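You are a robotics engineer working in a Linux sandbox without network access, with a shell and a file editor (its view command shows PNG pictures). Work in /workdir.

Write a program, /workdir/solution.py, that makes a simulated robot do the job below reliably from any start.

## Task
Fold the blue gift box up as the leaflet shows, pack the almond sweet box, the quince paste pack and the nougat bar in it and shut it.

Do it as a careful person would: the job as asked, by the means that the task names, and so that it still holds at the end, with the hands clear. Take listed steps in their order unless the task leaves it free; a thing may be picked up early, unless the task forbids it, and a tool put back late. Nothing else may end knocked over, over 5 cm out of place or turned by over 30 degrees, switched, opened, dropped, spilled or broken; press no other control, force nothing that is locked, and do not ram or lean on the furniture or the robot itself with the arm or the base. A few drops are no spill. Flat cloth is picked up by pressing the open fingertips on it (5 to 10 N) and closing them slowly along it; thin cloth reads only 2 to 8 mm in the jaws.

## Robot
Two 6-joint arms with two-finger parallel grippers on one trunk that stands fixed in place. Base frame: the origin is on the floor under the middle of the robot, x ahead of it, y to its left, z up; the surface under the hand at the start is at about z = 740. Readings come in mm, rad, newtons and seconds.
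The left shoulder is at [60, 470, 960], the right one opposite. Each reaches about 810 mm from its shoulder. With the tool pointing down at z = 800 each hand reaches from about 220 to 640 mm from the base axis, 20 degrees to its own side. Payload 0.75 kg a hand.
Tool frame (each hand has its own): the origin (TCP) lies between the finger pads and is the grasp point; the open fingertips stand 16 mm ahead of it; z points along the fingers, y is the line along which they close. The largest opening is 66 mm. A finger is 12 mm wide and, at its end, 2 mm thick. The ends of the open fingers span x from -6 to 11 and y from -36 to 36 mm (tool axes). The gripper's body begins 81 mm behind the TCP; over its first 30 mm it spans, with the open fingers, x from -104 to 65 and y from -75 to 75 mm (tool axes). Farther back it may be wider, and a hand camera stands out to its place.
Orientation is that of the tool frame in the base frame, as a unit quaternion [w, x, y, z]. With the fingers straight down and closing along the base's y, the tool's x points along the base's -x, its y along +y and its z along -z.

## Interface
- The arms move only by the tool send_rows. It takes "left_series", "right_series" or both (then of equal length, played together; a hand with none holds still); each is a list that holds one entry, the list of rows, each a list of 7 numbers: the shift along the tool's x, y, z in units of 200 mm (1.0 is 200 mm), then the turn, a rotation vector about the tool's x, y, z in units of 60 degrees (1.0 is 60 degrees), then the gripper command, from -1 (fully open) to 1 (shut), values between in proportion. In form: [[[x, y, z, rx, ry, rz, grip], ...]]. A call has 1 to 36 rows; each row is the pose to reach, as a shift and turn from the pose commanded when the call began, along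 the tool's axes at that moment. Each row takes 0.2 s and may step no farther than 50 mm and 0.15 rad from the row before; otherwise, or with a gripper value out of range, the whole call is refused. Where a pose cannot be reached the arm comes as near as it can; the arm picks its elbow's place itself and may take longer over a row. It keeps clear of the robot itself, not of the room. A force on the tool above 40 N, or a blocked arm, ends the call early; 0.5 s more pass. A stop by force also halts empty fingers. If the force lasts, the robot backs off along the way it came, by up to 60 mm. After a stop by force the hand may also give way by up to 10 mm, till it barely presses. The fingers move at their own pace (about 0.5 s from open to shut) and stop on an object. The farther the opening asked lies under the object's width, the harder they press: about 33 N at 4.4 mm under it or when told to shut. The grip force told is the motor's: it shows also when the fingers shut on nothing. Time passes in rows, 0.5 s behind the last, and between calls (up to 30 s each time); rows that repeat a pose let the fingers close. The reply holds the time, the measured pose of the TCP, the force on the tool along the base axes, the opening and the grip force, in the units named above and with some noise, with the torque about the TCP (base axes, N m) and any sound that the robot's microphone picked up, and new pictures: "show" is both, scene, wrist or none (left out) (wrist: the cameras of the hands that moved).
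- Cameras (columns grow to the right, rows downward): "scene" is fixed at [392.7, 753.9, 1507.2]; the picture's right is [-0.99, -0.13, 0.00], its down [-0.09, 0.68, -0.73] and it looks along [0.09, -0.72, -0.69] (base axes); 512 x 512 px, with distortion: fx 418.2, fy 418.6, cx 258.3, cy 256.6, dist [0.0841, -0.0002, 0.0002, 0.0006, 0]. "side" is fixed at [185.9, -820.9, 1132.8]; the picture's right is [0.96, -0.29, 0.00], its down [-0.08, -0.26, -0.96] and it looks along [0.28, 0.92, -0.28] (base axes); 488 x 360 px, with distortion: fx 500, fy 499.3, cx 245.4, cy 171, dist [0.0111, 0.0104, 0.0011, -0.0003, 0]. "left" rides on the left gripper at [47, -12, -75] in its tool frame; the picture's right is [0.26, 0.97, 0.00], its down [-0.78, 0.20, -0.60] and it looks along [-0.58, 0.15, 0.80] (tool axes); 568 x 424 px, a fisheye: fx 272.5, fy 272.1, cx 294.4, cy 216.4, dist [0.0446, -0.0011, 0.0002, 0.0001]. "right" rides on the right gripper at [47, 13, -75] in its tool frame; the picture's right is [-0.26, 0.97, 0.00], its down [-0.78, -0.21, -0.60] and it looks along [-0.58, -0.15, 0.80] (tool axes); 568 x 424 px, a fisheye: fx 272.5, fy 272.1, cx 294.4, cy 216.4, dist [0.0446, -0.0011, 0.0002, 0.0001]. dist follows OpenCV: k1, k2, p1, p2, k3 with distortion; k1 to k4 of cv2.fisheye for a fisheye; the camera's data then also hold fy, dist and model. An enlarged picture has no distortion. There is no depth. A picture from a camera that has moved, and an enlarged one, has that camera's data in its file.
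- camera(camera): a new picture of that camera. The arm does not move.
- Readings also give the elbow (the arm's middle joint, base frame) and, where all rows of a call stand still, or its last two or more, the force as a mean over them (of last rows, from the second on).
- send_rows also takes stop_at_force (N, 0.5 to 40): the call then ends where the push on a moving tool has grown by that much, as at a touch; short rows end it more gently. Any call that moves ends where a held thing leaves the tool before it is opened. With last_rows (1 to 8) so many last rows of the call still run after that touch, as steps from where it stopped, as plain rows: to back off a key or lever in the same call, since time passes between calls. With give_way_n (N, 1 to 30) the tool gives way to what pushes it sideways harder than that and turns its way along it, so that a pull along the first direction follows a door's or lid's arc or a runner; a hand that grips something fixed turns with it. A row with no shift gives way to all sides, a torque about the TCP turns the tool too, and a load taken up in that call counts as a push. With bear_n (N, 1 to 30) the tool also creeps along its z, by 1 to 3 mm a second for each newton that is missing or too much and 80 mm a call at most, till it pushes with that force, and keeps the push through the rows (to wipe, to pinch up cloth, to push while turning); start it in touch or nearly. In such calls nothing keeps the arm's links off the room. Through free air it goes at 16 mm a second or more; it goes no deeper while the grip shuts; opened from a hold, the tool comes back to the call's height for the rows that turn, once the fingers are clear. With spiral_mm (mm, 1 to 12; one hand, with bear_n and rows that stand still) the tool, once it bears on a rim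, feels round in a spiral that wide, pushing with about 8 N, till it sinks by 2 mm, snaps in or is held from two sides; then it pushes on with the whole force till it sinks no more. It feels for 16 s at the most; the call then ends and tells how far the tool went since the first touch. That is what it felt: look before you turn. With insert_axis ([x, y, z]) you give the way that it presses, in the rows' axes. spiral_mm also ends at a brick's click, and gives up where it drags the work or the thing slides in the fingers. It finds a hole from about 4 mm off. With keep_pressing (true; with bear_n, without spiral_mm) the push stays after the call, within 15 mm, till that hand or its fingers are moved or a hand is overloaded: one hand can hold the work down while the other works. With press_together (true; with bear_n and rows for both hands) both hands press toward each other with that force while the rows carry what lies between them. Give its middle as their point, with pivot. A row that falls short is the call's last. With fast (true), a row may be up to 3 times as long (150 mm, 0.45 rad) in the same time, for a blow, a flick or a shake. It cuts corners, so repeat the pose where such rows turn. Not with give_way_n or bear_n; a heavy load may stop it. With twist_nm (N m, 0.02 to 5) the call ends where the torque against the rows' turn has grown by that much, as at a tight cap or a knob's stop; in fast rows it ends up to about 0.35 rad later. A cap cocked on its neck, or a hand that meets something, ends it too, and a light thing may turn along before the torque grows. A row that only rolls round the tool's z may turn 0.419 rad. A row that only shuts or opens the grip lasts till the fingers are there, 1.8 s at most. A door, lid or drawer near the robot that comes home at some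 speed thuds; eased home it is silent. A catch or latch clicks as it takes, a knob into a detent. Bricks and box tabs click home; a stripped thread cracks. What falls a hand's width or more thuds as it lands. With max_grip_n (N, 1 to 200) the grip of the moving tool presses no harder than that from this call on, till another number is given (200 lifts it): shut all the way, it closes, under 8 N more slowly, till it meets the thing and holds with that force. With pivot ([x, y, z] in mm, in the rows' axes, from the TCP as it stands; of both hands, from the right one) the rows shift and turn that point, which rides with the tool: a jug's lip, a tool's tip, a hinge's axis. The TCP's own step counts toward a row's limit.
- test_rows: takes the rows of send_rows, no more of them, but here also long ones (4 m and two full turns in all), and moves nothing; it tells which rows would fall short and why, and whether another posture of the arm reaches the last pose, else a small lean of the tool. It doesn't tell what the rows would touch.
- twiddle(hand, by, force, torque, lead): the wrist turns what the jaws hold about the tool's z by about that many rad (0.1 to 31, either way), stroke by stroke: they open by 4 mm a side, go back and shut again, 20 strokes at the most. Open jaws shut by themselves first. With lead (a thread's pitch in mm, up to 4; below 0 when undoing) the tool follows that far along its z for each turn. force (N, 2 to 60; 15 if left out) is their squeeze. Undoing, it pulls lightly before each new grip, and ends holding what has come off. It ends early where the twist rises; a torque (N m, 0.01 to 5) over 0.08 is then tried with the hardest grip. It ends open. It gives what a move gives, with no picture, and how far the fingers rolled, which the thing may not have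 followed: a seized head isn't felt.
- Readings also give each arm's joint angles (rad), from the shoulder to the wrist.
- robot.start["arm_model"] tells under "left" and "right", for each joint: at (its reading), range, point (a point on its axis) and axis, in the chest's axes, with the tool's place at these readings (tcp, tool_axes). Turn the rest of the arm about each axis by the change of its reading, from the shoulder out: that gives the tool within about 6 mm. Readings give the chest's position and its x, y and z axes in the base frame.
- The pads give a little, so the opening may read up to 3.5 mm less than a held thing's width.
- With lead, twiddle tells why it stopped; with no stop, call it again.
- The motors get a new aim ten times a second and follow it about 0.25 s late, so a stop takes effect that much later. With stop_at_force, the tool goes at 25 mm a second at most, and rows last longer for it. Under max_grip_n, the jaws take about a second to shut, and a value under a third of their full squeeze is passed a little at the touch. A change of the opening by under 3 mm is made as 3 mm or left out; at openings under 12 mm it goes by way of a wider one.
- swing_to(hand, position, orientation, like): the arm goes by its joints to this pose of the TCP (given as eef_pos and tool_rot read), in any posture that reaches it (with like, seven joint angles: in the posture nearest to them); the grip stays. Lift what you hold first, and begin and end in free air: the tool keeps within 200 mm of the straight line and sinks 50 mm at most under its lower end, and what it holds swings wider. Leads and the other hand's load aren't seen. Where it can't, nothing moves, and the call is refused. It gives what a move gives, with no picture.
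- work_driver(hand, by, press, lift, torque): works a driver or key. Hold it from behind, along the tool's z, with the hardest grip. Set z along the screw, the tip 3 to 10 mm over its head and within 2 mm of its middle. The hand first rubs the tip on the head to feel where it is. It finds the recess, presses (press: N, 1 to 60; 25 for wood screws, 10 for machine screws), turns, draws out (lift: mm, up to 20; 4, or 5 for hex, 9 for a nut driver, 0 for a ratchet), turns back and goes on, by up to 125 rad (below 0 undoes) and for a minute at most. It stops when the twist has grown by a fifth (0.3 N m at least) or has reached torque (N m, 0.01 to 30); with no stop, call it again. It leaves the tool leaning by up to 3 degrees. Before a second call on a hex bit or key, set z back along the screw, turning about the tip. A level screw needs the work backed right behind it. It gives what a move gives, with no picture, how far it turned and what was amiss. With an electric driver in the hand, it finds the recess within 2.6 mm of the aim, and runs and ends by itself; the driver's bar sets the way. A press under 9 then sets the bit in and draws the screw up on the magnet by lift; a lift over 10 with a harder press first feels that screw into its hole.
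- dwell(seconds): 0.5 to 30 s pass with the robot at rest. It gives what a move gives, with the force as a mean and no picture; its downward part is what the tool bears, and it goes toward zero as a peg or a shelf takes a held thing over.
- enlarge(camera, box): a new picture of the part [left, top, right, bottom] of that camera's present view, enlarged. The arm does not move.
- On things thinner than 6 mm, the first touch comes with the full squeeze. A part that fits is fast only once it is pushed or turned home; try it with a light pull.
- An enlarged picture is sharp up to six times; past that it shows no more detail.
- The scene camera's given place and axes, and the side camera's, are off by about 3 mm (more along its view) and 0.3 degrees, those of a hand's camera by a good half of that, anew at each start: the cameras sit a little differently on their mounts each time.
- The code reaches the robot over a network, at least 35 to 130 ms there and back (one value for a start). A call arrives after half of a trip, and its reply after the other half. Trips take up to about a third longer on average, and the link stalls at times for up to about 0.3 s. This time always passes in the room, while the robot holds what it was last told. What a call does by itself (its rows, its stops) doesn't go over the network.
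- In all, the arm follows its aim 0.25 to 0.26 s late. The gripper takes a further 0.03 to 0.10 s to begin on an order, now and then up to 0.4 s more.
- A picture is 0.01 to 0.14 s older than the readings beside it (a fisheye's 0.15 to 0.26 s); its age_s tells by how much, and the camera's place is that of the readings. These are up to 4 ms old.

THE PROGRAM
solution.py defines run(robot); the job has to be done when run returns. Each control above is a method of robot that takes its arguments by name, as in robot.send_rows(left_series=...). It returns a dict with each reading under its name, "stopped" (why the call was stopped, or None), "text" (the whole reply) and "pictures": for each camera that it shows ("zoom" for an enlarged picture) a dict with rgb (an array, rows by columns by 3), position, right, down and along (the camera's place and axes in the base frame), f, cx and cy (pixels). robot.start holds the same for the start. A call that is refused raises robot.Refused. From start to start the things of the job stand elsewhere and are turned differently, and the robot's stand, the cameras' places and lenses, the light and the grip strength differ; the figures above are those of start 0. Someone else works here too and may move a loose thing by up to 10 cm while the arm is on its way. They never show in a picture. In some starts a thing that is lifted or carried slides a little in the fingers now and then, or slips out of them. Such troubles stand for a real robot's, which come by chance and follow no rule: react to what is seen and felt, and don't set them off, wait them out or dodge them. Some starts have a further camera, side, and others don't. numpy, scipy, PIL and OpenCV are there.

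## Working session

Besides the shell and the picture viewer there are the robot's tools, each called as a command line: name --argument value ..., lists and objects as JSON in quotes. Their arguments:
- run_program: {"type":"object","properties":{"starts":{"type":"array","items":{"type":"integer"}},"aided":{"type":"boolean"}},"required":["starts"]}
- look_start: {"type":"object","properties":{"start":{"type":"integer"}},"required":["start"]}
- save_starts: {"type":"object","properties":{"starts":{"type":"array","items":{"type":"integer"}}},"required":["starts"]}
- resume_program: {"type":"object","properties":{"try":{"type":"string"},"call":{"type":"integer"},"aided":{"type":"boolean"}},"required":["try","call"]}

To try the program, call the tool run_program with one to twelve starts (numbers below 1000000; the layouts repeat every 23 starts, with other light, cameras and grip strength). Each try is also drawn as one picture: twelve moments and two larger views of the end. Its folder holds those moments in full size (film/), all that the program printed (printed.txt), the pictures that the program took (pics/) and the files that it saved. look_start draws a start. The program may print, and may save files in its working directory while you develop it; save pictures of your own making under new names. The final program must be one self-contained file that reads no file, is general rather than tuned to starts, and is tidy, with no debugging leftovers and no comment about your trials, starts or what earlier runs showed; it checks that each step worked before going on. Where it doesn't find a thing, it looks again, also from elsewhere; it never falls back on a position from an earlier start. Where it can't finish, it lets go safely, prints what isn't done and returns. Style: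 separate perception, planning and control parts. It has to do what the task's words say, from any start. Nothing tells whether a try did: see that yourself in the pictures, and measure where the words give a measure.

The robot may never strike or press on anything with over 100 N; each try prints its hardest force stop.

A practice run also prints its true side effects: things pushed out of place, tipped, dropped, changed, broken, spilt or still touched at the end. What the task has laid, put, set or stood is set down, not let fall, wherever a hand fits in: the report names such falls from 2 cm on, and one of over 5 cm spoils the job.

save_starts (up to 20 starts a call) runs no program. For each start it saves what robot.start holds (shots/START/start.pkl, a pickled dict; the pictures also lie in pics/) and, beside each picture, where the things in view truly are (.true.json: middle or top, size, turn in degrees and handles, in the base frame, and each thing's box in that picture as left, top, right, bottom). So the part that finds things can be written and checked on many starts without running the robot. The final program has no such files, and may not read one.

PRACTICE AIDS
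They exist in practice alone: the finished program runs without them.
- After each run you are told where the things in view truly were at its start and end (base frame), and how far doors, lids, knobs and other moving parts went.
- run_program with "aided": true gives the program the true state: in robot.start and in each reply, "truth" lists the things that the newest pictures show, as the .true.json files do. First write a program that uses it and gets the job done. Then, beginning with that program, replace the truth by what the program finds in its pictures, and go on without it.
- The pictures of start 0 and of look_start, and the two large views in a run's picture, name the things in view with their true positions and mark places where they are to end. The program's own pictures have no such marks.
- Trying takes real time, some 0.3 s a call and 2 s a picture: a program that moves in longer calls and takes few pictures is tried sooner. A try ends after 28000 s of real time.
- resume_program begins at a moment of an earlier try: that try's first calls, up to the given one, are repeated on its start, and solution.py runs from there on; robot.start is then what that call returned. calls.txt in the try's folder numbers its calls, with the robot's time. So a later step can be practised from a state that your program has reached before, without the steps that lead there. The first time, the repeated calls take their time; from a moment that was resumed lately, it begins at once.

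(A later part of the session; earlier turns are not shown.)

```bash
cd /workdir; for s in 11 13 22; do echo "=== $s"; cat runs/074_start$s/log.txt | cut -c1-170 | tail -32; done
```

```text
=== 11
#109 342,252,-2 0.98  e(1 -0 0) RI=18
#128 376,169,76 0.98  e(-1 -1 -0) 
#147 378,164,86 0.98  e(-1 -1 -0) 
#165 378,164,86 0.98  e(-0 -1 -0) front=21
#183 378,163,86 0.98  e(0 -1 -0) tuck=23
== 1 t=307
#206 379,162,86 0.98  e(-1 -0 -0) front=95 LFE=-40(-4)
#222 387,104,90 0.98  e(-1 -1 0) 
#252 383,110,90 0.95  e(2 -1 0) back=88 LBE=-40 lid=-27 RBE=-40(+36) tuck=8
== 2 t=470
#269 367,219,159 0.97  e(0 -0 0) RBE=-40(+36) RFE=-40(-5)
#292 368,221,158 0.97  e(-1 0 0) back=82 LBE=-40(+16) LI=23(+10) RBE=89
#308 368,221,158 0.97  e(-1 -0 0) front=86 LBE=-40(+22) LI=23(+9) RFE=90
#320 368,222,159 0.98  e(-1 -1 0) LBE=-40(+20)
#334 369,221,158 0.97  e(-2 -1 0) LBE=-40(+20)
   pinch 12.9
   hard 8.4
   ! 341 heard: click, click
   down [ -7.1 -85.7   6. ] [ 3.6 -2.8 11.9] 9.1 9.0
#348 371,220,158 0.97  e(-4 -0 -1) back=88 LBE=-40(+25) RI=98(-4)
#360 369,221,158 0.97  e(-1 -1 -0) LBE=-40(+27) RI=86(+9)
== 3 t=734
#380 404,131,-13 0.92  e(4 -1 1) RO=90 RR=93
#403 413,128,-14 0.93  e(5 -2 1) LBE=84(-4)
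#425 396,135,-13 0.93  e(3 -1 0) 
#451 395,136,-10 0.95  e(3 -0 0) front=90 LBE=68 LFE=87
#464 396,136,-11 0.97  e(2 0 0) 
#478 396,135,-12 0.97  e(2 -0 -0) 
#492 396,135,-12 0.97  e(3 1 0) LBE=74
#505 396,135,-12 0.97  e(2 0 0) 
#518 396,135,-12 0.97  e(2 -0 0) 
TROUBLE could not fold the panel 'left outer'
=== 13
#107 343,155,-15 0.99  e(-1 0 0) LI=22
#127 342,156,-15 0.99  e(-1 -0 0) RI=21
#146 381,113,80 0.98  e(-0 1 0) 
#165 381,109,88 0.98  e(-0 1 1) 
#183 380,109,88 0.98  e(-1 0 0) front=23
#202 380,109,88 0.98  e(0 0 0) tuck=23
== 1 t=351
#224 380,109,88 0.98  e(-0 1 0) front=93 LFE=-35
#254 372,116,87 0.97  e(0 0 0) back=92 LBE=-42 lid=-33(+4) RBE=-42 tuck=8
== 2 t=494
#269 367,220,158 0.97  e(3 -0 1) RFE=-35(-5)
#292 367,221,159 0.98  e(3 -0 1) back=81 LI=22(+10) RBE=88
#308 368,221,158 0.98  e(3 0 1) front=84 RFE=85
#320 368,221,158 0.98  e(3 -1 1) 
#334 369,220,157 0.98  e(1 -1 0) 
   pinch 9.0
   ! 340 heard: click, click
   down [ -6.2 -84.4   4.5] [ 0.  -3.3 13.7] 9.3 8.0
#347 370,220,157 0.98  e(1 -1 0) back=88 RFE=90(-4) RI=97
#358 369,221,157 0.98  e(2 -1 0) RI=86(+8)
== 3 t=757
#378 404,134,-13 0.93  e(2 0 1) front=88 RO=90 RR=93
#400 409,126,-14 0.94  e(1 -1 2) LBE=82
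   glance 0.84 40854
#422 398,136,-13 0.95  e(1 0 1) 
#447 396,139,-10 0.96  e(1 1 0) LBE=67 LFE=87
#460 396,138,-10 0.96  e(0 -0 1) 
#473 397,138,-11 0.96  e(1 0 1) 
#487 397,137,-11 0.97  e(0 -0 0) LBE=72
#501 397,137,-11 0.96  e(0 1 0) 
#515 397,137,-11 0.97  e(0 0 1) LBE=76
TROUBLE could not fold the panel 'left outer'
=== 22
#106 343,249,3 0.99  e(0 0 -1) RI=21
#125 377,170,74 0.98  e(-1 0 -1) 
#144 378,165,84 0.99  e(-0 0 -0) 
#163 377,163,84 0.98  e(-1 1 -1) front=22
#183 377,163,84 0.98  e(-1 -0 -0) tuck=23
== 1 t=311
#205 376,163,84 0.98  e(-1 0 -1) front=92 LFE=-31 RFE=-31(-9)
#221 386,106,90 0.98  e(-1 1 -0) 
#251 381,116,90 0.97  e(-0 1 -0) back=93 LBE=-43 lid=-34(+5) RBE=-43(+6) tuck=8
== 2 t=472
#267 368,218,158 0.98  e(1 -0 -0) back=87
#290 368,219,159 0.98  e(-0 0 -1) back=82 RBE=89
#306 369,219,158 0.98  e(0 -0 -0) front=84 RFE=88
#318 369,219,158 0.98  e(0 -0 -0) 
#332 369,219,158 0.98  e(-1 -0 -0) 
   pinch 10.1
   ! 338 heard: click, click
   down [ -4.4 -84.8   4.8] [ 1.3 -4.6 11.8] 9.4 8.4
#345 372,218,158 0.98  e(-3 0 -1) back=88(-5) RI=98
#357 371,218,158 0.98  e(-3 -0 -1) RI=86(+9)
== 3 t=732
#377 407,134,-13 0.93  e(2 -1 0) RO=90 RR=92
#401 412,132,-14 0.94  e(2 -2 1) front=90 LBE=84
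#422 399,136,-13 0.95  e(1 -1 -0) 
#448 396,140,-10 0.96  e(2 -1 -0) LBE=68 LFE=88
#470 403,137,-14 0.95  e(2 -1 -0) 
#491 401,136,-14 0.97  e(0 -1 -0) 
#503 402,135,-13 0.97  e(1 -1 -0) 
#515 402,135,-13 0.97  e(2 -1 -0) LBE=74
#528 402,135,-13 0.97  e(1 -1 -0) 
#540 402,135,-13 0.97  e(1 -1 -0) 
TROUBLE could not fold the panel 'left outer'
```

```bash
cd /workdir; for s in 11 13; do echo "=== $s"; grep -n "lift_flap\|fold_ear" runs/074_start$s/trace.txt | cut -c1-170 | sed -n 15,62p; done
```

```text
=== 11
103:#310 lift_flap:10 l [  -6 -203   28] e [-1 -1  0] F [-1 -2  2] g66/0.0 dB [1 0 0]  
104:#311 lift_flap:13 l [  -5 -176   30] e [0 1 1] F [-5 -3 -4] g66/0.2 dB [1 0 0]  RI=20
105:#312 lift_flap:14 l [  -4 -145   96] e [ 1 -1 -2] F [-5 -4 -4] g66/0.4 dB [1 0 0]  RI=38 RO=26 RR=7
106:#313 lift_flap:15 l [ -5 -30 105] e [1 1 3] F [-1 -1  4] g50/0.0 dB [1 0 0]  RI=53 RO=89 RR=11
107:#314 lift_flap:16 l [  -5 -192   94] e [ 0  1 -3] F [6 4 1] g66/0.1 dB [1 0 0]  RI=26 RO=41 RR=1
129:#390 fold_ear:8 l [ 77 105  11] e [ 0 -3  0] F [2 1 2] g66/0.1 dB [0 3 0]  
130:#391 fold_ear:11 l [ 24 129  15] e [3 4 0] F [ 7  1 -5] g60/0.4 dB [0 3 0]  LBE=8
131:#392 fold_ear:11 l [ 11 119  14] e [2 2 1] F [ 7  1 -4] g38/1.0 dB [0 3 0]  LBE=47
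132:#393 fold_ear:11 l [10 90 17] e [-1  2 -3] F [ 4  1 -5] g12/0.8 dB [0 3 0]  LBE=92
133:#394 fold_ear:11 l [26 47 17] e [-6 -8  1] F [-8 -1  4] g0/17.2 dB [ 4  1 -2]  LBE=140
134:#396 fold_ear:14 l [ 20 102  17] e [ 2  2 -2] F [ 5  0 -4] g0/17.3 dB [ 4  1 -2]  LBE=85
135:#397 fold_ear:15 l [  2 142  76] e [1 2 4] F [ 4  0 -3] g0/17.5 dB [ 4  1 -2]  
144:#437 fold_ear:8 l [-72 102  15] e [ 0 -1  0] F [-3  0  2] g60/0.0 dB [0 0 0]  
145:#438 fold_ear:11 l [-33 126  15] e [-1  0  0] F [-5  1  3] g37/0.5 dB [0 0 0]  LFE=11
146:#439 fold_ear:11 l [-14 118  13] e [-2 -1  0] F [-6  1  2] g31/0.7 dB [0 0 0]  LFE=46
147:#440 fold_ear:11 l [-7 94 17] e [ 2  4 -1] F [-5  1  2] g17/0.2 dB [0 0 0]  LFE=86
148:#441 fold_ear:11 l [-33  54  18] e [2 0 0] F [2 0 2] g0/18.6 dB [-5  2  2]  LFE=144
149:#443 fold_ear:14 l [-20  97  15] e [-2 -3 -2] F [ 5 -1 -4] g0/18.1 dB [-5  2  2]  LBE=68 LFE=87
150:#444 fold_ear:15 l [-16 143  73] e [-1  0  2] F [-2  0 -3] g0/18.0 dB [-5  2  2]  
151:#453 lift_flap:10 l [ -3 201  28] e [ 1 -2 -1] F [-5 -1  2] g66/0.1 dB [-3  0 -1]  back=89
152:#455 lift_flap:13 l [ -4 177  30] e [ 0 -1  1] F [ 5  1 -4] g66/0.1 dB [-3  0 -1]  
153:#456 lift_flap:14 l [ -3 147  96] e [ 0  4 -2] F [ 6  1 -5] g66/0.2 dB [-2  0 -1]  LI=50 LO=16 LR=11
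154:#457 lift_flap:15 l [  1  32 101] e [-1  2 -1] F [-5  2  1] g50/0.1 dB [-2 -1 -1]  LBE=70
155:#458 lift_flap:16 l [ -3 189 100] e [ 1 -3  2] F [-4 -1  1] g66/0.1 dB [-2 -1 -1]  LI=28 LO=3 LR=-2
156:#466 lift_flap:10 l [ -3 201  28] e [ 0 -2 -1] F [1 0 1] g66/0.0 dB [-2  0  0]  
157:#469 lift_flap:13 l [ -3 178  30] e [0 0 1] F [ 5  1 -4] g66/0.1 dB [-2  0  0]  
158:#470 lift_flap:14 l [ -4 148  97] e [-1  4 -2] F [ 5  2 -5] g66/0.1 dB [-2  0  0]  LI=48 LO=18 LR=8
159:#471 lift_flap:15 l [  1  31 100] e [-1  1 -1] F [-6  3  1] g50/0.0 dB [-2  0  0]  LBE=72 lid=-28
160:#472 lift_flap:16 l [ -3 191  99] e [ 0 -1  2] F [-5 -2  1] g66/0.0 dB [-2  0  0]  LI=28 LR=-1
161:#480 lift_flap:10 l [ -3 201  31] e [ 1 -2  3] F [3 1 2] g66/0.1 dB [-2  0  0]  LO=4
162:#483 lift_flap:13 l [ -4 179  27] e [-1  1 -2] F [ 6  1 -4] g66/0.1 dB [-2 -1  0]  
163:#484 lift_flap:14 l [ -4 148  95] e [ 0  4 -3] F [ 4  1 -4] g66/0.7 dB [-2 -1  0]  LI=47 LO=19 LR=8
164:#485 lift_flap:15 l [  0  31 101] e [-2  1  0] F [-6  3  1] g50/0.0 dB [-2 -1  0]  LBE=74
165:#486 lift_flap:16 l [  0 189  99] e [ 3 -2  2] F [-5 -2  2] g66/0.0 dB [-2 -1  0]  LI=28 LR=-1
166:#494 lift_flap:10 l [ -2 201  28] e [ 1 -2 -1] F [1 0 2] g66/0.1 dB [-3 -1  0]  LO=4
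167:#496 lift_flap:13 l [ -3 178  28] e [ 0  0 -1] F [ 5  1 -4] g66/0.1 dB [-3 -1  0]  
168:#497 lift_flap:14 l [ -3 146  96] e [ 0  3 -3] F [ 6  2 -4] g66/0.1 dB [-3 -1  0]  LI=46 LO=20 LR=7
169:#498 lift_flap:15 l [ -1  31 102] e [-3  1  0] F [-4  2  0] g50/0.0 dB [-3 -1  0]  LBE=76
170:#499 lift_flap:16 l [ -1 190  98] e [ 2 -2  1] F [-5 -2  0] g66/0.1 dB [-2 -1  0]  LI=30 LR=-1
171:#507 lift_flap:10 l [ -1 204  30] e [3 1 1] F [1 1 2] g66/0.0 dB [-2  0  0]  LO=5
172:#509 lift_flap:13 l [ -5 177  27] e [-2 -1 -1] F [ 5  1 -4] g66/0.0 dB [-2  0  0]  
173:#510 lift_flap:14 l [ -4 146  97] e [-1  2 -2] F [ 4  3 -5] g66/0.4 dB [-2  0  0]  LI=46 LO=22 LR=6
174:#511 lift_flap:15 l [  0  31 103] e [-2  1  2] F [-1  1  1] g50/0.0 dB [-2  0  0]  LBE=78
175:#512 lift_flap:16 l [ -2 189  98] e [ 1 -3  0] F [-5 -1  2] g66/0.0 dB [-2  0  0]  LI=30 LO=6 LR=-1
=== 13
105:#310 lift_flap:10 l [  -5 -202   29] e [0 0 0] F [ 0 -1  2] g66/0.1 dB [-3  0 -1]  
106:#311 lift_flap:13 l [  -5 -177   29] e [0 1 0] F [-5 -3 -4] g66/0.0 dB [-3  0 -1]  
107:#312 lift_flap:14 l [  -4 -145   97] e [ 1 -2 -1] F [-4 -5 -4] g66/0.0 dB [-3  0 -1]  RI=39 RO=23 RR=7
108:#313 lift_flap:15 l [ -5 -29 104] e [0 1 3] F [-1  1  2] g50/0.1 dB [-3  0 -1]  RFE=89 RI=55 RO=86 RR=12
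109:#314 lift_flap:16 l [  -6 -192   96] e [-1  0 -1] F [5 3 1] g66/0.1 dB [-3  1 -1]  RFE=85 RI=28 RO=40 RR=1
130:#387 fold_ear:8 l [ 77 105  11] e [-1 -3  0] F [1 0 2] g66/0.0 dB [1 0 0]  
131:#388 fold_ear:11 l [ 22 128  16] e [1 2 1] F [ 7  1 -3] g60/0.1 dB [1 0 0]  LBE=5
132:#389 fold_ear:11 l [ 10 120  14] e [1 2 1] F [ 6  1 -3] g38/0.1 dB [1 0 0]  LBE=40
133:#390 fold_ear:11 l [ 9 90 17] e [-2  2 -3] F [ 3  1 -4] g13/1.0 dB [ 1 -1  0]  LBE=85
134:#391 fold_ear:11 l [33 55 18] e [2 0 2] F [-5  1  3] g0/19.1 dB [ 5 -5 -3]  LBE=136
135:#393 fold_ear:14 l [15 97 18] e [-2 -2 -1] F [ 4  0 -4] g0/19.0 dB [ 5 -6 -3]  LBE=82
136:#394 fold_ear:15 l [  2 140  71] e [ 0  0 -1] F [ 5  0 -4] g0/18.5 dB [ 5 -6 -3]  
145:#433 fold_ear:8 l [-72 103  15] e [0 0 1] F [-3  0  3] g60/0.0 dB [1 1 0]  
146:#434 fold_ear:11 l [-31 126  14] e [ 1  0 -1] F [-4  1  2] g40/0.6 dB [1 1 0]  LFE=13
147:#435 fold_ear:11 l [-13 119  12] e [-1  0 -1] F [-5  1  3] g30/0.5 dB [1 1 0]  LFE=47
148:#436 fold_ear:11 l [-7 94 17] e [ 2  3 -1] F [-5  1  2] g17/0.0 dB [1 1 0]  LBE=86 LFE=85
149:#437 fold_ear:11 l [-35  54  18] e [0 0 0] F [2 0 2] g0/18.7 dB [-3  3  2]  LBE=82 LFE=144
150:#439 fold_ear:14 l [-20  99  16] e [-2 -1 -1] F [ 4 -1 -4] g0/18.7 dB [-3  3  2]  LBE=67 LFE=87
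151:#440 fold_ear:15 l [-13 142  70] e [ 2 -1 -1] F [ 0 -1 -3] g0/19.0 dB [-3  3  2]  
152:#449 lift_flap:10 l [ -4 200  29] e [ 0 -2  0] F [1 0 2] g66/0.2 dB [-1 -1  0]  
153:#451 lift_flap:13 l [ -4 177  28] e [-1  0 -1] F [ 5  2 -5] g66/0.0 dB [-1 -1  0]  
154:#452 lift_flap:14 l [ -5 147  96] e [-1  3 -2] F [ 4  1 -5] g66/0.6 dB [-1 -1  0]  LI=49 LO=15 LR=11
155:#453 lift_flap:15 l [  4  30 104] e [2 0 2] F [-4  1  0] g50/0.1 dB [ 0 -1 -1]  LBE=69
156:#454 lift_flap:16 l [ -3 191  98] e [ 0 -1  1] F [-5 -1  1] g66/0.2 dB [ 0 -1 -1]  LI=25 LO=2 LR=-2
157:#462 lift_flap:10 l [ -4 200  30] e [ 0 -2  1] F [0 0 2] g66/0.0 dB [ 0  0 -1]  
158:#464 lift_flap:13 l [ -6 178  28] e [-2  0 -1] F [ 3  2 -3] g66/0.0 dB [ 0 -1 -1]  
159:#465 lift_flap:14 l [ -5 146  96] e [-2  3 -2] F [ 5  1 -4] g66/0.9 dB [ 0 -1 -1]  LI=47 LO=17 LR=10
160:#466 lift_flap:15 l [  3  30 102] e [ 1 -1  1] F [-5  2  1] g50/0.0 dB [ 0 -1 -1]  LBE=70
161:#467 lift_flap:16 l [ -3 191  98] e [ 0 -1  1] F [-5 -1  1] g66/0.0 dB [ 0 -1 -1]  LI=26 LO=2 LR=-2
162:#475 lift_flap:10 l [ -1 202  30] e [ 2 -1  1] F [0 1 2] g66/0.0 dB [-1  0 -1]  
163:#478 lift_flap:13 l [ -4 178  28] e [ 0  0 -1] F [ 4  1 -4] g66/0.0 dB [-1  0 -1]  
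164:#479 lift_flap:14 l [ -5 147  95] e [-1  4 -3] F [ 5  2 -6] g66/0.7 dB [-1  0 -1]  LI=46 LO=18 LR=9
165:#480 lift_flap:15 l [  2  30 104] e [0 0 2] F [-4  2  1] g50/0.0 dB [-1  0 -1]  LBE=72
166:#481 lift_flap:16 l [ -1 191  98] e [ 2 -1  1] F [-4 -2  2] g66/0.0 dB [-1  0 -1]  LI=26 LO=3 LR=-2
167:#489 lift_flap:10 l [ -2 201  29] e [ 2 -2  1] F [1 0 1] g66/0.0 dB [0 0 0]  
168:#492 lift_flap:13 l [ -3 179  29] e [0 1 0] F [ 5  1 -4] g66/0.0 dB [0 0 0]  
169:#493 lift_flap:14 l [ -3 145  96] e [ 0  2 -2] F [ 5  1 -3] g66/0.2 dB [0 0 0]  LI=46 LO=19 LR=8
170:#494 lift_flap:15 l [  1  31 103] e [0 0 1] F [-4  2  2] g50/0.0 dB [ 0 -1  0]  LBE=74
171:#495 lift_flap:16 l [ -1 191  98] e [ 2 -1  0] F [-5 -2  1] g66/0.1 dB [ 0 -1  0]  LI=27 LO=4 LR=-2
172:#503 lift_flap:10 l [ -1 201  29] e [ 2 -1  0] F [-1  0  3] g66/0.0 dB [ 0 -1  0]  RR=91
173:#506 lift_flap:13 l [ -4 179  29] e [0 1 0] F [ 1  0 -3] g66/0.1 dB [ 0 -1 -1]  
174:#507 lift_flap:14 l [ -4 146  96] e [-1  3 -2] F [ 6  2 -5] g66/0.4 dB [ 0 -1 -1]  LI=45 LO=20 LR=7
175:#508 lift_flap:15 l [  1  30 103] e [-1 -1  1] F [-4  2  1] g50/0.1 dB [ 0 -1 -1]  LBE=76
176:#509 lift_flap:16 l [ -1 191  99] e [ 2 -1  1] F [-5  0  2] g66/0.1 dB [ 0 -1 -1]  LI=28 LO=6 LR=-1
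```

```bash
cd /workdir; for d in runs/073_start* runs/074_start*; do echo "=== $d"; grep  "fold_ear:1[145]\|lift_flap:1[45]" $d/trace.txt | grep -v "e \[.*\] dB \[[^]]*\] *$" | sed -e 's/ F \[[^]]*\]//' -e 's/ g[0-9]*\/[0-9.]*//' | grep -E "LBE=(1[0-9][0-9]|[6-9][0-9])|LFE=1[0-9][0-9]|LFE=[789][0-9]|LO=" | grep -v "LBE=(8[0-9]|9[0-9]) *$" | head -9 | cut -c1-120; done
```

```text
=== runs/073_start10
#407 fold_ear:11 l [ 8 88 17] e [-3  0 -3] dB [0 3 1]  LBE=93
#408 fold_ear:11 l [25 44 18] e [ -6 -11   1] dB [ 7 -3 -4]  LBE=134
#410 fold_ear:14 l [ 20 106  17] e [ 2  6 -1] dB [ 7 -3 -4]  LBE=72
#451 fold_ear:11 l [-7 95 18] e [2 4 1] dB [-1  1  0]  LBE=87 LFE=86
#452 fold_ear:11 l [-34  55  17] e [1 1 0] dB [-1  1  1]  LBE=81 LFE=148
#454 fold_ear:14 l [-20  99  16] e [-2 -2  0] dB [-1  1  1]  LFE=90
#467 lift_flap:14 l [ -4 146  96] e [-1  3 -2] dB [-1  2  0]  LI=39 LO=24 LR=7
#468 lift_flap:15 l [  0  30 103] e [-2  0  1] dB [0 1 0]  LBE=89 LI=57 LO=89 LR=13
=== runs/073_start12
#456 fold_ear:11 l [ 9 90 18] e [-2  2 -2] dB [ 1  2 -1]  LBE=89
#457 fold_ear:11 l [26 42 18] e [ -6 -13   1] dB [ 5 -1 -3]  LBE=140
#459 fold_ear:14 l [ 20 107  17] e [ 2  7 -2] dB [ 5 -1 -3]  LBE=84
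#502 fold_ear:11 l [-7 94 17] e [ 2  3 -1] dB [0 3 0]  LBE=89 LFE=88
#503 fold_ear:11 l [-35  54  18] e [0 0 0] dB [0 3 0]  LBE=84 LFE=151
#505 fold_ear:14 l [-21  99  15] e [-2 -2 -2] dB [0 3 0]  LFE=92
#519 lift_flap:14 l [ -5 146  96] e [-2  3 -3] dB [-1  2  0]  LI=40 LO=23 LR=8
#520 lift_flap:15 l [  2  31 105] e [0 1 3] dB [-1  2  0]  LBE=90 LI=53 LO=90 LR=12
=== runs/073_start7
#461 fold_ear:11 l [ 9 89 18] e [-2  1 -2] dB [0 1 0]  LBE=88
#462 fold_ear:11 l [31 54 18] e [ 0 -1  2] dB [ 2 -2 -2]  LBE=138 RI=87
#464 fold_ear:14 l [16 99 17] e [-1 -1 -2] dB [ 2 -2 -2]  LBE=84
#476 fold_ear:11 l [-8 94 16] e [ 1  3 -1] dB [-4  2 -1]  LFE=87
#477 fold_ear:11 l [-33  55  19] e [2 0 1] dB [-4  2 -1]  LFE=147
#479 fold_ear:14 l [-21 100  16] e [-2 -1 -1] dB [-4  2  0]  LFE=89
#491 lift_flap:14 l [ -3 146  95] e [ 0  3 -3] dB [-2  1  0]  LI=39 LO=24 LR=7
#492 lift_flap:15 l [  1  30 104] e [-1 -1  3] dB [-2  1  0]  LBE=89 LI=55 LO=88 LR=12
=== runs/073_start9
#441 fold_ear:11 l [ 8 88 17] e [-3  0 -3] dB [ 1 -1  0]  LBE=87
#442 fold_ear:11 l [32 55 17] e [0 0 1] dB [ 5 -4 -3]  LBE=136
#444 fold_ear:14 l [17 98 17] e [ 0 -2 -2] dB [ 5 -5 -2]  LBE=83
#456 fold_ear:11 l [-7 96 18] e [2 5 0] dB [-1  1 -1]  LBE=85 LFE=85
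#457 fold_ear:11 l [-34  55  17] e [1 1 0] dB [-1  1  0]  back=88 LBE=83 LFE=146
#459 fold_ear:14 l [-20  99  16] e [-1 -1 -1] dB [-1  1  0]  LFE=89
#471 lift_flap:14 l [ -4 146  96] e [-1  3 -2] dB [-1  1 -1]  LI=39 LO=24 LR=7
#472 lift_flap:15 l [  1  30 104] e [-1 -1  3] dB [-1  1 -1]  LBE=90 LI=54 LO=89 LR=12 lid=-31
=== runs/074_start11
#393 fold_ear:11 l [10 90 17] e [-1  2 -3] dB [0 3 0]  LBE=92
#394 fold_ear:11 l [26 47 17] e [-6 -8  1] dB [ 4  1 -2]  LBE=140
#396 fold_ear:14 l [ 20 102  17] e [ 2  2 -2] dB [ 4  1 -2]  LBE=85
#440 fold_ear:11 l [-7 94 17] e [ 2  4 -1] dB [0 0 0]  LFE=86
#441 fold_ear:11 l [-33  54  18] e [2 0 0] dB [-5  2  2]  LFE=144
#443 fold_ear:14 l [-20  97  15] e [-2 -3 -2] dB [-5  2  2]  LBE=68 LFE=87
#456 lift_flap:14 l [ -3 147  96] e [ 0  4 -2] dB [-2  0 -1]  LI=50 LO=16 LR=11
#457 lift_flap:15 l [  1  32 101] e [-1  2 -1] dB [-2 -1 -1]  LBE=70
#470 lift_flap:14 l [ -4 148  97] e [-1  4 -2] dB [-2  0  0]  LI=48 LO=18 LR=8
=== runs/074_start13
#390 fold_ear:11 l [ 9 90 17] e [-2  2 -3] dB [ 1 -1  0]  LBE=85
#391 fold_ear:11 l [33 55 18] e [2 0 2] dB [ 5 -5 -3]  LBE=136
#393 fold_ear:14 l [15 97 18] e [-2 -2 -1] dB [ 5 -6 -3]  LBE=82
#436 fold_ear:11 l [-7 94 17] e [ 2  3 -1] dB [1 1 0]  LBE=86 LFE=85
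#437 fold_ear:11 l [-35  54  18] e [0 0 0] dB [-3  3  2]  LBE=82 LFE=144
#439 fold_ear:14 l [-20  99  16] e [-2 -1 -1] dB [-3  3  2]  LBE=67 LFE=87
#452 lift_flap:14 l [ -5 147  96] e [-1  3 -2] dB [-1 -1  0]  LI=49 LO=15 LR=11
#453 lift_flap:15 l [  4  30 104] e [2 0 2] dB [ 0 -1 -1]  LBE=69
#465 lift_flap:14 l [ -5 146  96] e [-2  3 -2] dB [ 0 -1 -1]  LI=47 LO=17 LR=10
=== runs/074_start14
#424 fold_ear:11 l [10 90 18] e [-1  2 -2] dB [1 1 0]  LBE=88
#425 fold_ear:11 l [26 44 17] e [ -6 -11   1] dB [ 6 -2 -3]  LBE=137
#427 fold_ear:14 l [ 20 103  18] e [2 3 0] dB [ 6 -2 -3]  LBE=82
#439 fold_ear:11 l [-7 94 17] e [2 3 0] dB [-2  2 -1]  LBE=88 LFE=88
#440 fold_ear:11 l [-35  54  17] e [ 0  0 -1] dB [-2  2 -1]  LBE=82 LFE=152
#442 fold_ear:14 l [-21  97  16] e [-2 -3 -1] dB [-2  2 -1]  LFE=92
#454 lift_flap:14 l [ -4 146  96] e [-1  3 -2] dB [-2  1  0]  LI=40 LO=24 LR=7
#455 lift_flap:15 l [  2  30 105] e [0 0 3] dB [-2  1  0]  LBE=90 LI=52 LO=90 LR=12
=== runs/074_start15
#456 fold_ear:11 l [ 9 89 18] e [-3  1 -2] dB [ 0 -1  0]  LBE=87
#457 fold_ear:11 l [32 55 17] e [ 0 -1  1] dB [ 4 -5 -3]  LBE=136
#459 fold_ear:14 l [16 98 17] e [-1 -2 -1] dB [ 5 -4 -3]  LBE=83
#500 fold_ear:11 l [-7 94 18] e [2 3 0] dB [-1 -1  0]  LBE=85 LFE=84
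#501 fold_ear:11 l [-35  55  16] e [ 0  1 -1] dB [-1 -1  0]  LBE=82 LFE=146
#503 fold_ear:14 l [-18  98  17] e [ 0 -2  1] dB [-1 -1  0]  LFE=88
#517 lift_flap:14 l [ -4 147  97] e [-1  3 -1] dB [ 0 -1  0]  LI=40 LO=23 LR=7
#518 lift_flap:15 l [  1  31 103] e [-1  0  2] dB [ 0 -1  0]  LBE=89 LI=61 LO=84 LR=13
=== runs/074_start16
#395 fold_ear:11 l [ 9 89 18] e [-2  1 -2] dB [-1  4  0]  LBE=94
#396 fold_ear:11 l [31 55 17] e [ 0 -1  0] dB [ 2  2 -3]  LBE=144
#398 fold_ear:14 l [17 99 18] e [ 0 -1 -1] dB [ 2  3 -3]  LBE=88
#410 fold_ear:11 l [-7 94 17] e [2 3 0] dB [-1  1  0]  LFE=88
#411 fold_ear:11 l [-33  54  20] e [2 0 2] dB [-1  1  0]  LFE=148
#413 fold_ear:14 l [-20  98  17] e [-1 -2  0] dB [-2  2  0]  LFE=90
#425 lift_flap:14 l [ -5 146  96] e [-2  3 -3] dB [-1  1  0]  LI=41 LO=23 LR=7
#426 lift_flap:15 l [  2  30 102] e [0 0 1] dB [-1  1  0]  LBE=89 LI=59 LO=88 LR=12
=== runs/074_start17
#391 fold_ear:11 l [10 90 18] e [-1  2 -2] dB [ 0 -1  0]  LBE=82
#392 fold_ear:11 l [33 53 19] e [ 1 -2  3] dB [ 4 -5 -3]  LBE=137 RI=87
#394 fold_ear:14 l [14 98 17] e [-3 -2 -2] dB [ 3 -5 -2]  LBE=83
#407 fold_ear:11 l [-7 94 18] e [2 3 0] dB [-1  1  0]  LFE=85
#408 fold_ear:11 l [-37  54  17] e [-1 -1  0] dB [-1  1  0]  LFE=152
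#410 fold_ear:14 l [-21  98  16] e [-2 -2 -1] dB [-1  1  0]  LFE=92
#424 lift_flap:14 l [ -4 147  98] e [-1  3 -1] dB [0 1 0]  LI=39 LO=23 LR=7
#425 lift_flap:15 l [  1  29 104] e [-1 -2  3] dB [-1  1  0]  LBE=90 LI=54 LO=90 LR=12
=== runs/074_start20
=== runs/074_start22
#391 fold_ear:11 l [10 89 19] e [-1  1 -1] dB [0 3 0]  LBE=90
#392 fold_ear:11 l [31 54 17] e [ 0 -1  1] dB [ 3  0 -2]  LBE=140
#394 fold_ear:14 l [17 98 17] e [-1 -1 -2] dB [ 3  0 -2]  LBE=85
#437 fold_ear:11 l [-7 94 16] e [ 2  4 -2] dB [0 1 1]  LFE=85
#438 fold_ear:11 l [-35  53  17] e [ 0 -1  0] dB [-5  4  4]  LFE=144
#440 fold_ear:14 l [-20  98  17] e [-1 -2  0] dB [-5  4  4]  LBE=68 LFE=88
#483 lift_flap:14 l [ -4 147  95] e [ 0  4 -3] dB [-2  0  1]  LI=48 LO=15 LR=10
#484 lift_flap:15 l [  1  30 102] e [-1  0  0] dB [-2  0  1]  LBE=70
#495 lift_flap:14 l [ -4 146  96] e [-1  3 -3] dB [0 1 0]  LI=48 LO=18 LR=9
=== runs/074_start3
#468 fold_ear:11 l [10 89 18] e [-1  1 -1] dB [0 2 0]  LBE=91
#469 fold_ear:11 l [31 55 16] e [-1 -1  0] dB [ 4  0 -2]  LBE=140
#471 fold_ear:14 l [16 98 18] e [-1 -1 -1] dB [ 4  0 -2]  LBE=85
#483 fold_ear:11 l [-6 94 17] e [3 3 0] dB [-1  2  0]  LBE=88 LFE=88
#484 fold_ear:11 l [-35  55  17] e [0 1 0] dB [-1  2  0]  back=89 LBE=85 LFE=151
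#486 fold_ear:14 l [-20  98  17] e [-1 -2  0] dB [-1  2  0]  LFE=92
#498 lift_flap:14 l [ -4 147  97] e [-1  3 -1] dB [-1  1  0]  LI=38 LO=25 LR=7
#499 lift_flap:15 l [  0  30 103] e [-2 -1  1] dB [-1  1  0]  LI=54 LO=89 LR=12
=== runs/074_start4
#395 fold_ear:11 l [10 90 18] e [-1  2 -2] dB [2 1 0]  LBE=88
#396 fold_ear:11 l [31 55 17] e [-1  0  1] dB [ 5 -2 -2]  LBE=139
#398 fold_ear:14 l [16 98 18] e [-1 -2 -1] dB [ 5 -2 -2]  LBE=84
#410 fold_ear:11 l [-7 94 18] e [2 3 0] dB [-1  0 -1]  LBE=86 LFE=86
#411 fold_ear:11 l [-33  54  18] e [2 0 1] dB [-2  0  0]  LBE=84 LFE=146
#413 fold_ear:14 l [-20  99  15] e [-2 -2 -1] dB [-2  0  0]  LFE=89
#425 lift_flap:14 l [ -4 146  96] e [ 0  3 -2] dB [-2  0 -1]  LI=39 LO=24 LR=7
#426 lift_flap:15 l [  2  31 104] e [0 0 2] dB [-2  0 -1]  LBE=90 LI=53 LO=90 LR=12
=== runs/074_start5
#395 fold_ear:11 l [ 8 89 18] e [-3  1 -2] dB [-2  0  0]  LBE=87
#396 fold_ear:11 l [33 55 17] e [ 1 -1  1] dB [ 4 -5 -3]  LBE=134
#398 fold_ear:14 l [15 98 18] e [-2 -2 -1] dB [ 3 -5 -3]  LBE=82
#410 fold_ear:11 l [-8 95 17] e [ 1  4 -1] dB [-1  3 -1]  LFE=86
#411 fold_ear:11 l [-35  54  17] e [ 0 -1 -1] dB [-2  3  1]  back=88 LFE=150
#413 fold_ear:14 l [-19  98  17] e [ 0 -2  0] dB [-2  3  1]  LFE=91
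#425 lift_flap:14 l [ -3 146  96] e [ 0  3 -3] dB [-1  2  0]  LI=39 LO=24 LR=7
#426 lift_flap:15 l [  1  30 104] e [-1 -1  2] dB [-1  2  0]  LBE=90 LI=54 LO=90 LR=13
=== runs/074_start6
#415 fold_ear:11 l [ 8 88 17] e [-3  0 -3] dB [-2  1  0]  LBE=88
#416 fold_ear:11 l [34 55 19] e [ 2 -1  2] dB [ 2 -2 -2]  LBE=142
#418 fold_ear:14 l [16 99 18] e [-1 -1  0] dB [ 2 -2 -2]  LBE=86
#430 fold_ear:11 l [-7 94 16] e [ 2  3 -1] dB [-1  2  0]  LBE=88 LFE=87
#431 fold_ear:11 l [-35  54  18] e [0 0 1] dB [-2  2  0]  LBE=86 LFE=150
#433 fold_ear:14 l [-20  99  15] e [-1 -2 -1] dB [-2  2  0]  LFE=91
#447 lift_flap:14 l [ -4 147  97] e [-1  3 -1] dB [-2  2  0]  LI=41 LO=23 LR=8
#448 lift_flap:15 l [  2  30 104] e [0 0 2] dB [-2  2  0]  LBE=89 LI=57 LO=88 LR=13
```

```bash
cd /workdir; cat runs/074_start20/log.txt | cut -c1-170; cat runs/074_start20/trace.txt | cut -c1-150 | tail -32; ls runs/074_start20 runs/074_start20/* | head -80
```

```text
views 13 [3.6 2.5 2.2 2.7 2.3 3.5 0.9 3.2 2.9 4.4 1.6 4.2 3.4] [388.8  33.6] 63.0
#51 389,33,63 0.98 G [ 4.5 -3.5 -0.9] e(0 0 0) 
== 0 t=100
#70 332,147,-6 0.98  e(-2 -1 -0) 
#89 341,156,-13 0.98  e(-1 -0 0) 
#109 342,146,-13 0.98  e(-2 -1 -0) 
#127 345,134,-13 0.98  e(-1 -1 -0) 
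#146 341,154,-15 0.98  e(-1 -1 0) 
#164 345,147,-14 0.98  e(-2 -1 0) 
#183 345,148,-14 0.98  e(-2 -1 -0) LI=24
#201 344,147,-13 0.98  e(-1 -1 0) RI=21(-5)
   ! 209 right hand out of reach, approached as far as the arm can: row 2 (row 2: the arm would mee
   ! 210 right hand out of reach, approached as far as the arm can: row 3 (row 3: the arm would mee
   ! 211 right hand out of reach, approached as far as the arm can: row 1 (row 1: the arm would mee
#226 332,112,140 0.78x4  e(79 -36 122) 
   glance 0.72 59305
Trying to fold the panel 'front': the box seems to have been moved
#246 343,115,134 0.76x4  e(91 -36 116) LI=24(-37) RI=21(+60)
   glance 0.79 61857
Trying to fold the panel 'front': the box seems to have been moved
#267 343,107,132 0.75x4  e(89 -44 114) LI=24(-45)
   ! 268 left hand out of reach, approached as far as the arm can: row 29 (row 29: the arm would me
   glance 0.80 60010
Trying to fold the panel 'front': the box seems to have been moved
#287 341,102,133 0.75x4  e(85 -49 115) LI=24(-49) RI=21(+39)
   ! 288 left hand out of reach, approached as far as the arm can: row 28 (row 28: the arm would me
   ! 289 left hand out of reach, approached as far as the arm can: row 2 (row 2: the arm would meet
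   ! 290 left hand out of reach, approached as far as the arm can: row 1 (row 1: the arm would meet
   ! 291 left hand out of reach, approached as far as the arm can: row 1 (row 1: the arm would meet
#310 385,89,152 0.82x4  e(106 -22 140) 
   ! 316 left hand out of reach, approached as far as the arm can: row 2 (row 2: the arm would meet
   ! 317 left hand out of reach, approached as far as the arm can: row 2 (row 2: the arm would meet
   ! 321 right hand out of reach, approached as far as the arm can: row 1 (row 1: the arm would mee
   ! 322 left hand out of reach, approached as far as the arm can: row 2 (row 2: the arm would meet
   ! 323 left hand out of reach, approached as far as the arm can: row 1 (row 1: the arm would meet
   ! 325 left hand out of reach, approached as far as the arm can: row 1 (row 1: the arm would meet
#330 380,104,154 0.93  e(104 -2 145) LI=24(+12)
   ! 331 left hand out of reach, approached as far as the arm can: row 22 (row 22: the arm would me
   ! 334 left hand out of reach, approached as far as the arm can: row 2 (row 2: the arm would meet
   ! 335 left hand out of reach, approached as far as the arm can: row 2 (row 2: the arm would meet
   ! 336 left hand out of reach, approached as far as the arm can: row 1 (row 1: the arm would meet
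   ! 338 right hand out of reach, approached as far as the arm can: row 2 (row 2: joint 2 at its en
   ! 339 right hand out of reach, approached as far as the arm can: row 1 (row 1: the arm would mee
   ! 340 right hand out of reach, approached as far as the arm can: row 1 (row 1: the arm would mee
#355 377,59,142 0.81x4  e(116 -23 140) LI=24(+12)
   ! 361 left hand out of reach, approached as far as the arm can: row 1 (row 1: the arm would meet
   ! 362 left hand out of reach, approached as far as the arm can: row 1 (row 1: the arm would meet
#381 373,36,142 0.80x4  e(116 -22 141) LI=24(+10) RI=21(+98)
   ! 387 left hand out of reach, approached as far as the arm can: row 1 (row 1: the arm would meet
   ! 388 left hand out of reach, approached as far as the arm can: row 1 (row 1: the arm would meet
#407 375,29,141 0.80x4  e(119 -26 139) LI=24(+10) RI=21(+98)
TROUBLE the box cannot be brought to where the hands reach it
#272 withdraw:8 l [108  67 100] e [-1  0 -2] F [ 0 -1 -3] g30/0.1 dB [  76   63 -114]  
#273 withdraw:8 l [111  68 167] e [0 1 0] F [ 1  1 -2] g30/0.0 dB [  76   63 -114]  
#289 drag:7 l [107  73  33] e [-4 -2 24] F [0 0 4] g0/22.2 dB [  80   57 -115]  
#290 drag:8 l [107  73  32] e [-4 -1 29] F [-1  1  2] g0/22.8 dB [  80   57 -115]  
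#291 drag:8 l [107  73  32] e [-4 -2 29] F [-1  1  1] g0/22.6 dB [  80   57 -115]  
#293 drag:7 r [-46 -76  10] e [-1  1 -3] F [-3 11  4] g0/23.0 dB [  80   57 -115]  
#294 drag:8 r [-45 -80  10] e [ 0 -2  3] F [-3 10 14] g0/22.8 dB [  80   54 -115]  
#295 drag:8 r [-45 -80  10] e [ 0 -2  3] F [-4 10 18] g0/23.3 dB [  80   54 -115]  
#315 drag:7 l [111  76   9] e [1 0 0] F [0 1 2] g0/22.4 dB [  95   51 -140]  
#316 drag:8 l [111  77   6] e [1 1 3] F [3 0 6] g0/22.5 dB [  95   51 -140]  
#317 drag:8 l [111  77   6] e [1 1 3] F [ 7 -3 15] g0/22.1 dB [  95   51 -140]  
#319 drag:7 r [-49 -76  12] e [-2  1 -1] F [ 1 11  3] g0/22.8 dB [  95   51 -140]  
#320 drag:8 r [-48 -79  10] e [-1 -2  3] F [ 0  9 11] g0/22.8 dB [  95   51 -140]  
#321 drag:8 r [-48 -79  10] e [-1 -2  3] F [ 0 10 12] g0/23.0 dB [  95   51 -140]  
#334 drag:7 l [112  76   8] e [ 2  0 -1] F [ 2 -1  1] g0/25.5 dB [  86   58 -145]  
#335 drag:8 l [109  77   7] e [-1  1  4] F [ 5 -5  4] g0/25.5 dB [  86   58 -145]  
#336 drag:8 l [108  78   7] e [-2  2  4] F [ 6 -4  4] g0/25.8 dB [  86   58 -145]  
#338 drag:7 r [-50 -82  25] e [-3 -5 11] F [0 3 2] g0/24.6 dB [  86   58 -145]  
#339 drag:8 r [-50 -78  15] e [-3 -1  8] F [0 2 2] g0/24.3 dB [  86   58 -145]  
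#340 drag:8 r [-50 -77  15] e [-3  0  8] F [0 3 2] g0/24.2 dB [  86   58 -145]  
#360 drag:7 l [109  76  11] e [0 1 2] F [-2  1  1] g0/25.9 dB [ 103   57 -140]  
#361 drag:8 l [109  76  10] e [0 1 7] F [ 0 -1  2] g0/26.0 dB [ 103   57 -140]  
#362 drag:8 l [109  76  10] e [0 1 7] F [0 0 1] g0/25.4 dB [ 103   57 -140]  
#364 drag:7 r [-48 -79  17] e [-2 -1  4] F [-1 11  3] g0/25.2 dB [ 103   57 -140]  
#365 drag:8 r [-46 -81  10] e [ 0 -3  3] F [0 3 9] g0/25.0 dB [ 103   56 -140]  
#366 drag:8 r [-45 -81  10] e [ 1 -3  3] F [ 0 -4 16] g0/24.5 dB [ 103   56 -140]  
#386 drag:7 l [109  76  11] e [0 0 1] F [-1  0  2] g0/25.1 dB [ 104   56 -141]  
#387 drag:8 l [109  76  11] e [0 1 7] F [-1  1  2] g0/25.3 dB [ 104   56 -141]  
#388 drag:8 l [109  76  11] e [0 1 7] F [-1  1  2] g0/25.7 dB [ 104   56 -141]  
#390 drag:7 r [-47 -78  12] e [-1  0 -1] F [-1  9  3] g0/23.9 dB [ 104   56 -141]  
#391 drag:8 r [-45 -80   9] e [ 1 -2  3] F [-2 11 11] g0/23.9 dB [ 104   55 -140]  
#392 drag:8 r [-45 -80   9] e [ 1 -2  3] F [ 0 -2 18] g0/24.7 dB [ 104   55 -140]  
runs/074_start20/calls.txt
runs/074_start20/film.png
runs/074_start20/glance_0054.pkl
runs/074_start20/glance_0073.pkl
runs/074_start20/glance_0092.pkl
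runs/074_start20/glance_0112.pkl
runs/074_start20/glance_0130.pkl
runs/074_start20/glance_0149.pkl
runs/074_start20/glance_0167.pkl
runs/074_start20/glance_0186.pkl
runs/074_start20/glance_0204.pkl
runs/074_start20/glance_0230.pkl
runs/074_start20/glance_0250.pkl
runs/074_start20/glance_0270.pkl
runs/074_start20/glance_0314.pkl
runs/074_start20/glance_0333.pkl
runs/074_start20/glance_0359.pkl
runs/074_start20/glance_0385.pkl
runs/074_start20/log.txt
runs/074_start20/look_0051.pkl
runs/074_start20/look_0070.pkl
runs/074_start20/look_0089.pkl
runs/074_start20/look_0109.pkl
runs/074_start20/look_0127.pkl
runs/074_start20/look_0146.pkl
runs/074_start20/look_0164.pkl
runs/074_start20/look_0183.pkl
runs/074_start20/look_0201.pkl
runs/074_start20/look_0226.pkl
runs/074_start20/look_0246.pkl
runs/074_start20/look_0267.pkl
runs/074_start20/look_0287.pkl
runs/074_start20/look_0310.pkl
runs/074_start20/look_0330.pkl
runs/074_start20/look_0355.pkl
runs/074_start20/look_0381.pkl
runs/074_start20/look_0407.pkl
runs/074_start20/printed.txt
runs/074_start20/solution.py
runs/074_start20/state_0051.pkl
runs/074_start20/state_0070.pkl
runs/074_start20/state_0089.pkl
runs/074_start20/state_0109.pkl
runs/074_start20/state_0127.pkl
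runs/074_start20/state_0146.pkl
runs/074_start20/state_0164.pkl
runs/074_start20/state_0183.pkl
runs/074_start20/state_0201.pkl
runs/074_start20/state_0226.pkl
runs/074_start20/state_0246.pkl
runs/074_start20/state_0267.pkl
runs/074_start20/state_0287.pkl
runs/074_start20/state_0310.pkl
runs/074_start20/state_0330.pkl
runs/074_start20/state_0355.pkl
runs/074_start20/state_0381.pkl
runs/074_start20/state_0407.pkl
runs/074_start20/trace.txt

runs/074_start20:
calls.txt
film
film.png
glance_0054.pkl
glance_0073.pkl
glance_0092.pkl
glance_0112.pkl
glance_0130.pkl
glance_0149.pkl
glance_0167.pkl
glance_0186.pkl
glance_0204.pkl
glance_0230.pkl
glance_0250.pkl
glance_0270.pkl
glance_0314.pkl
glance_0333.pkl
glance_0359.pkl
glance_0385.pkl
log.txt
```

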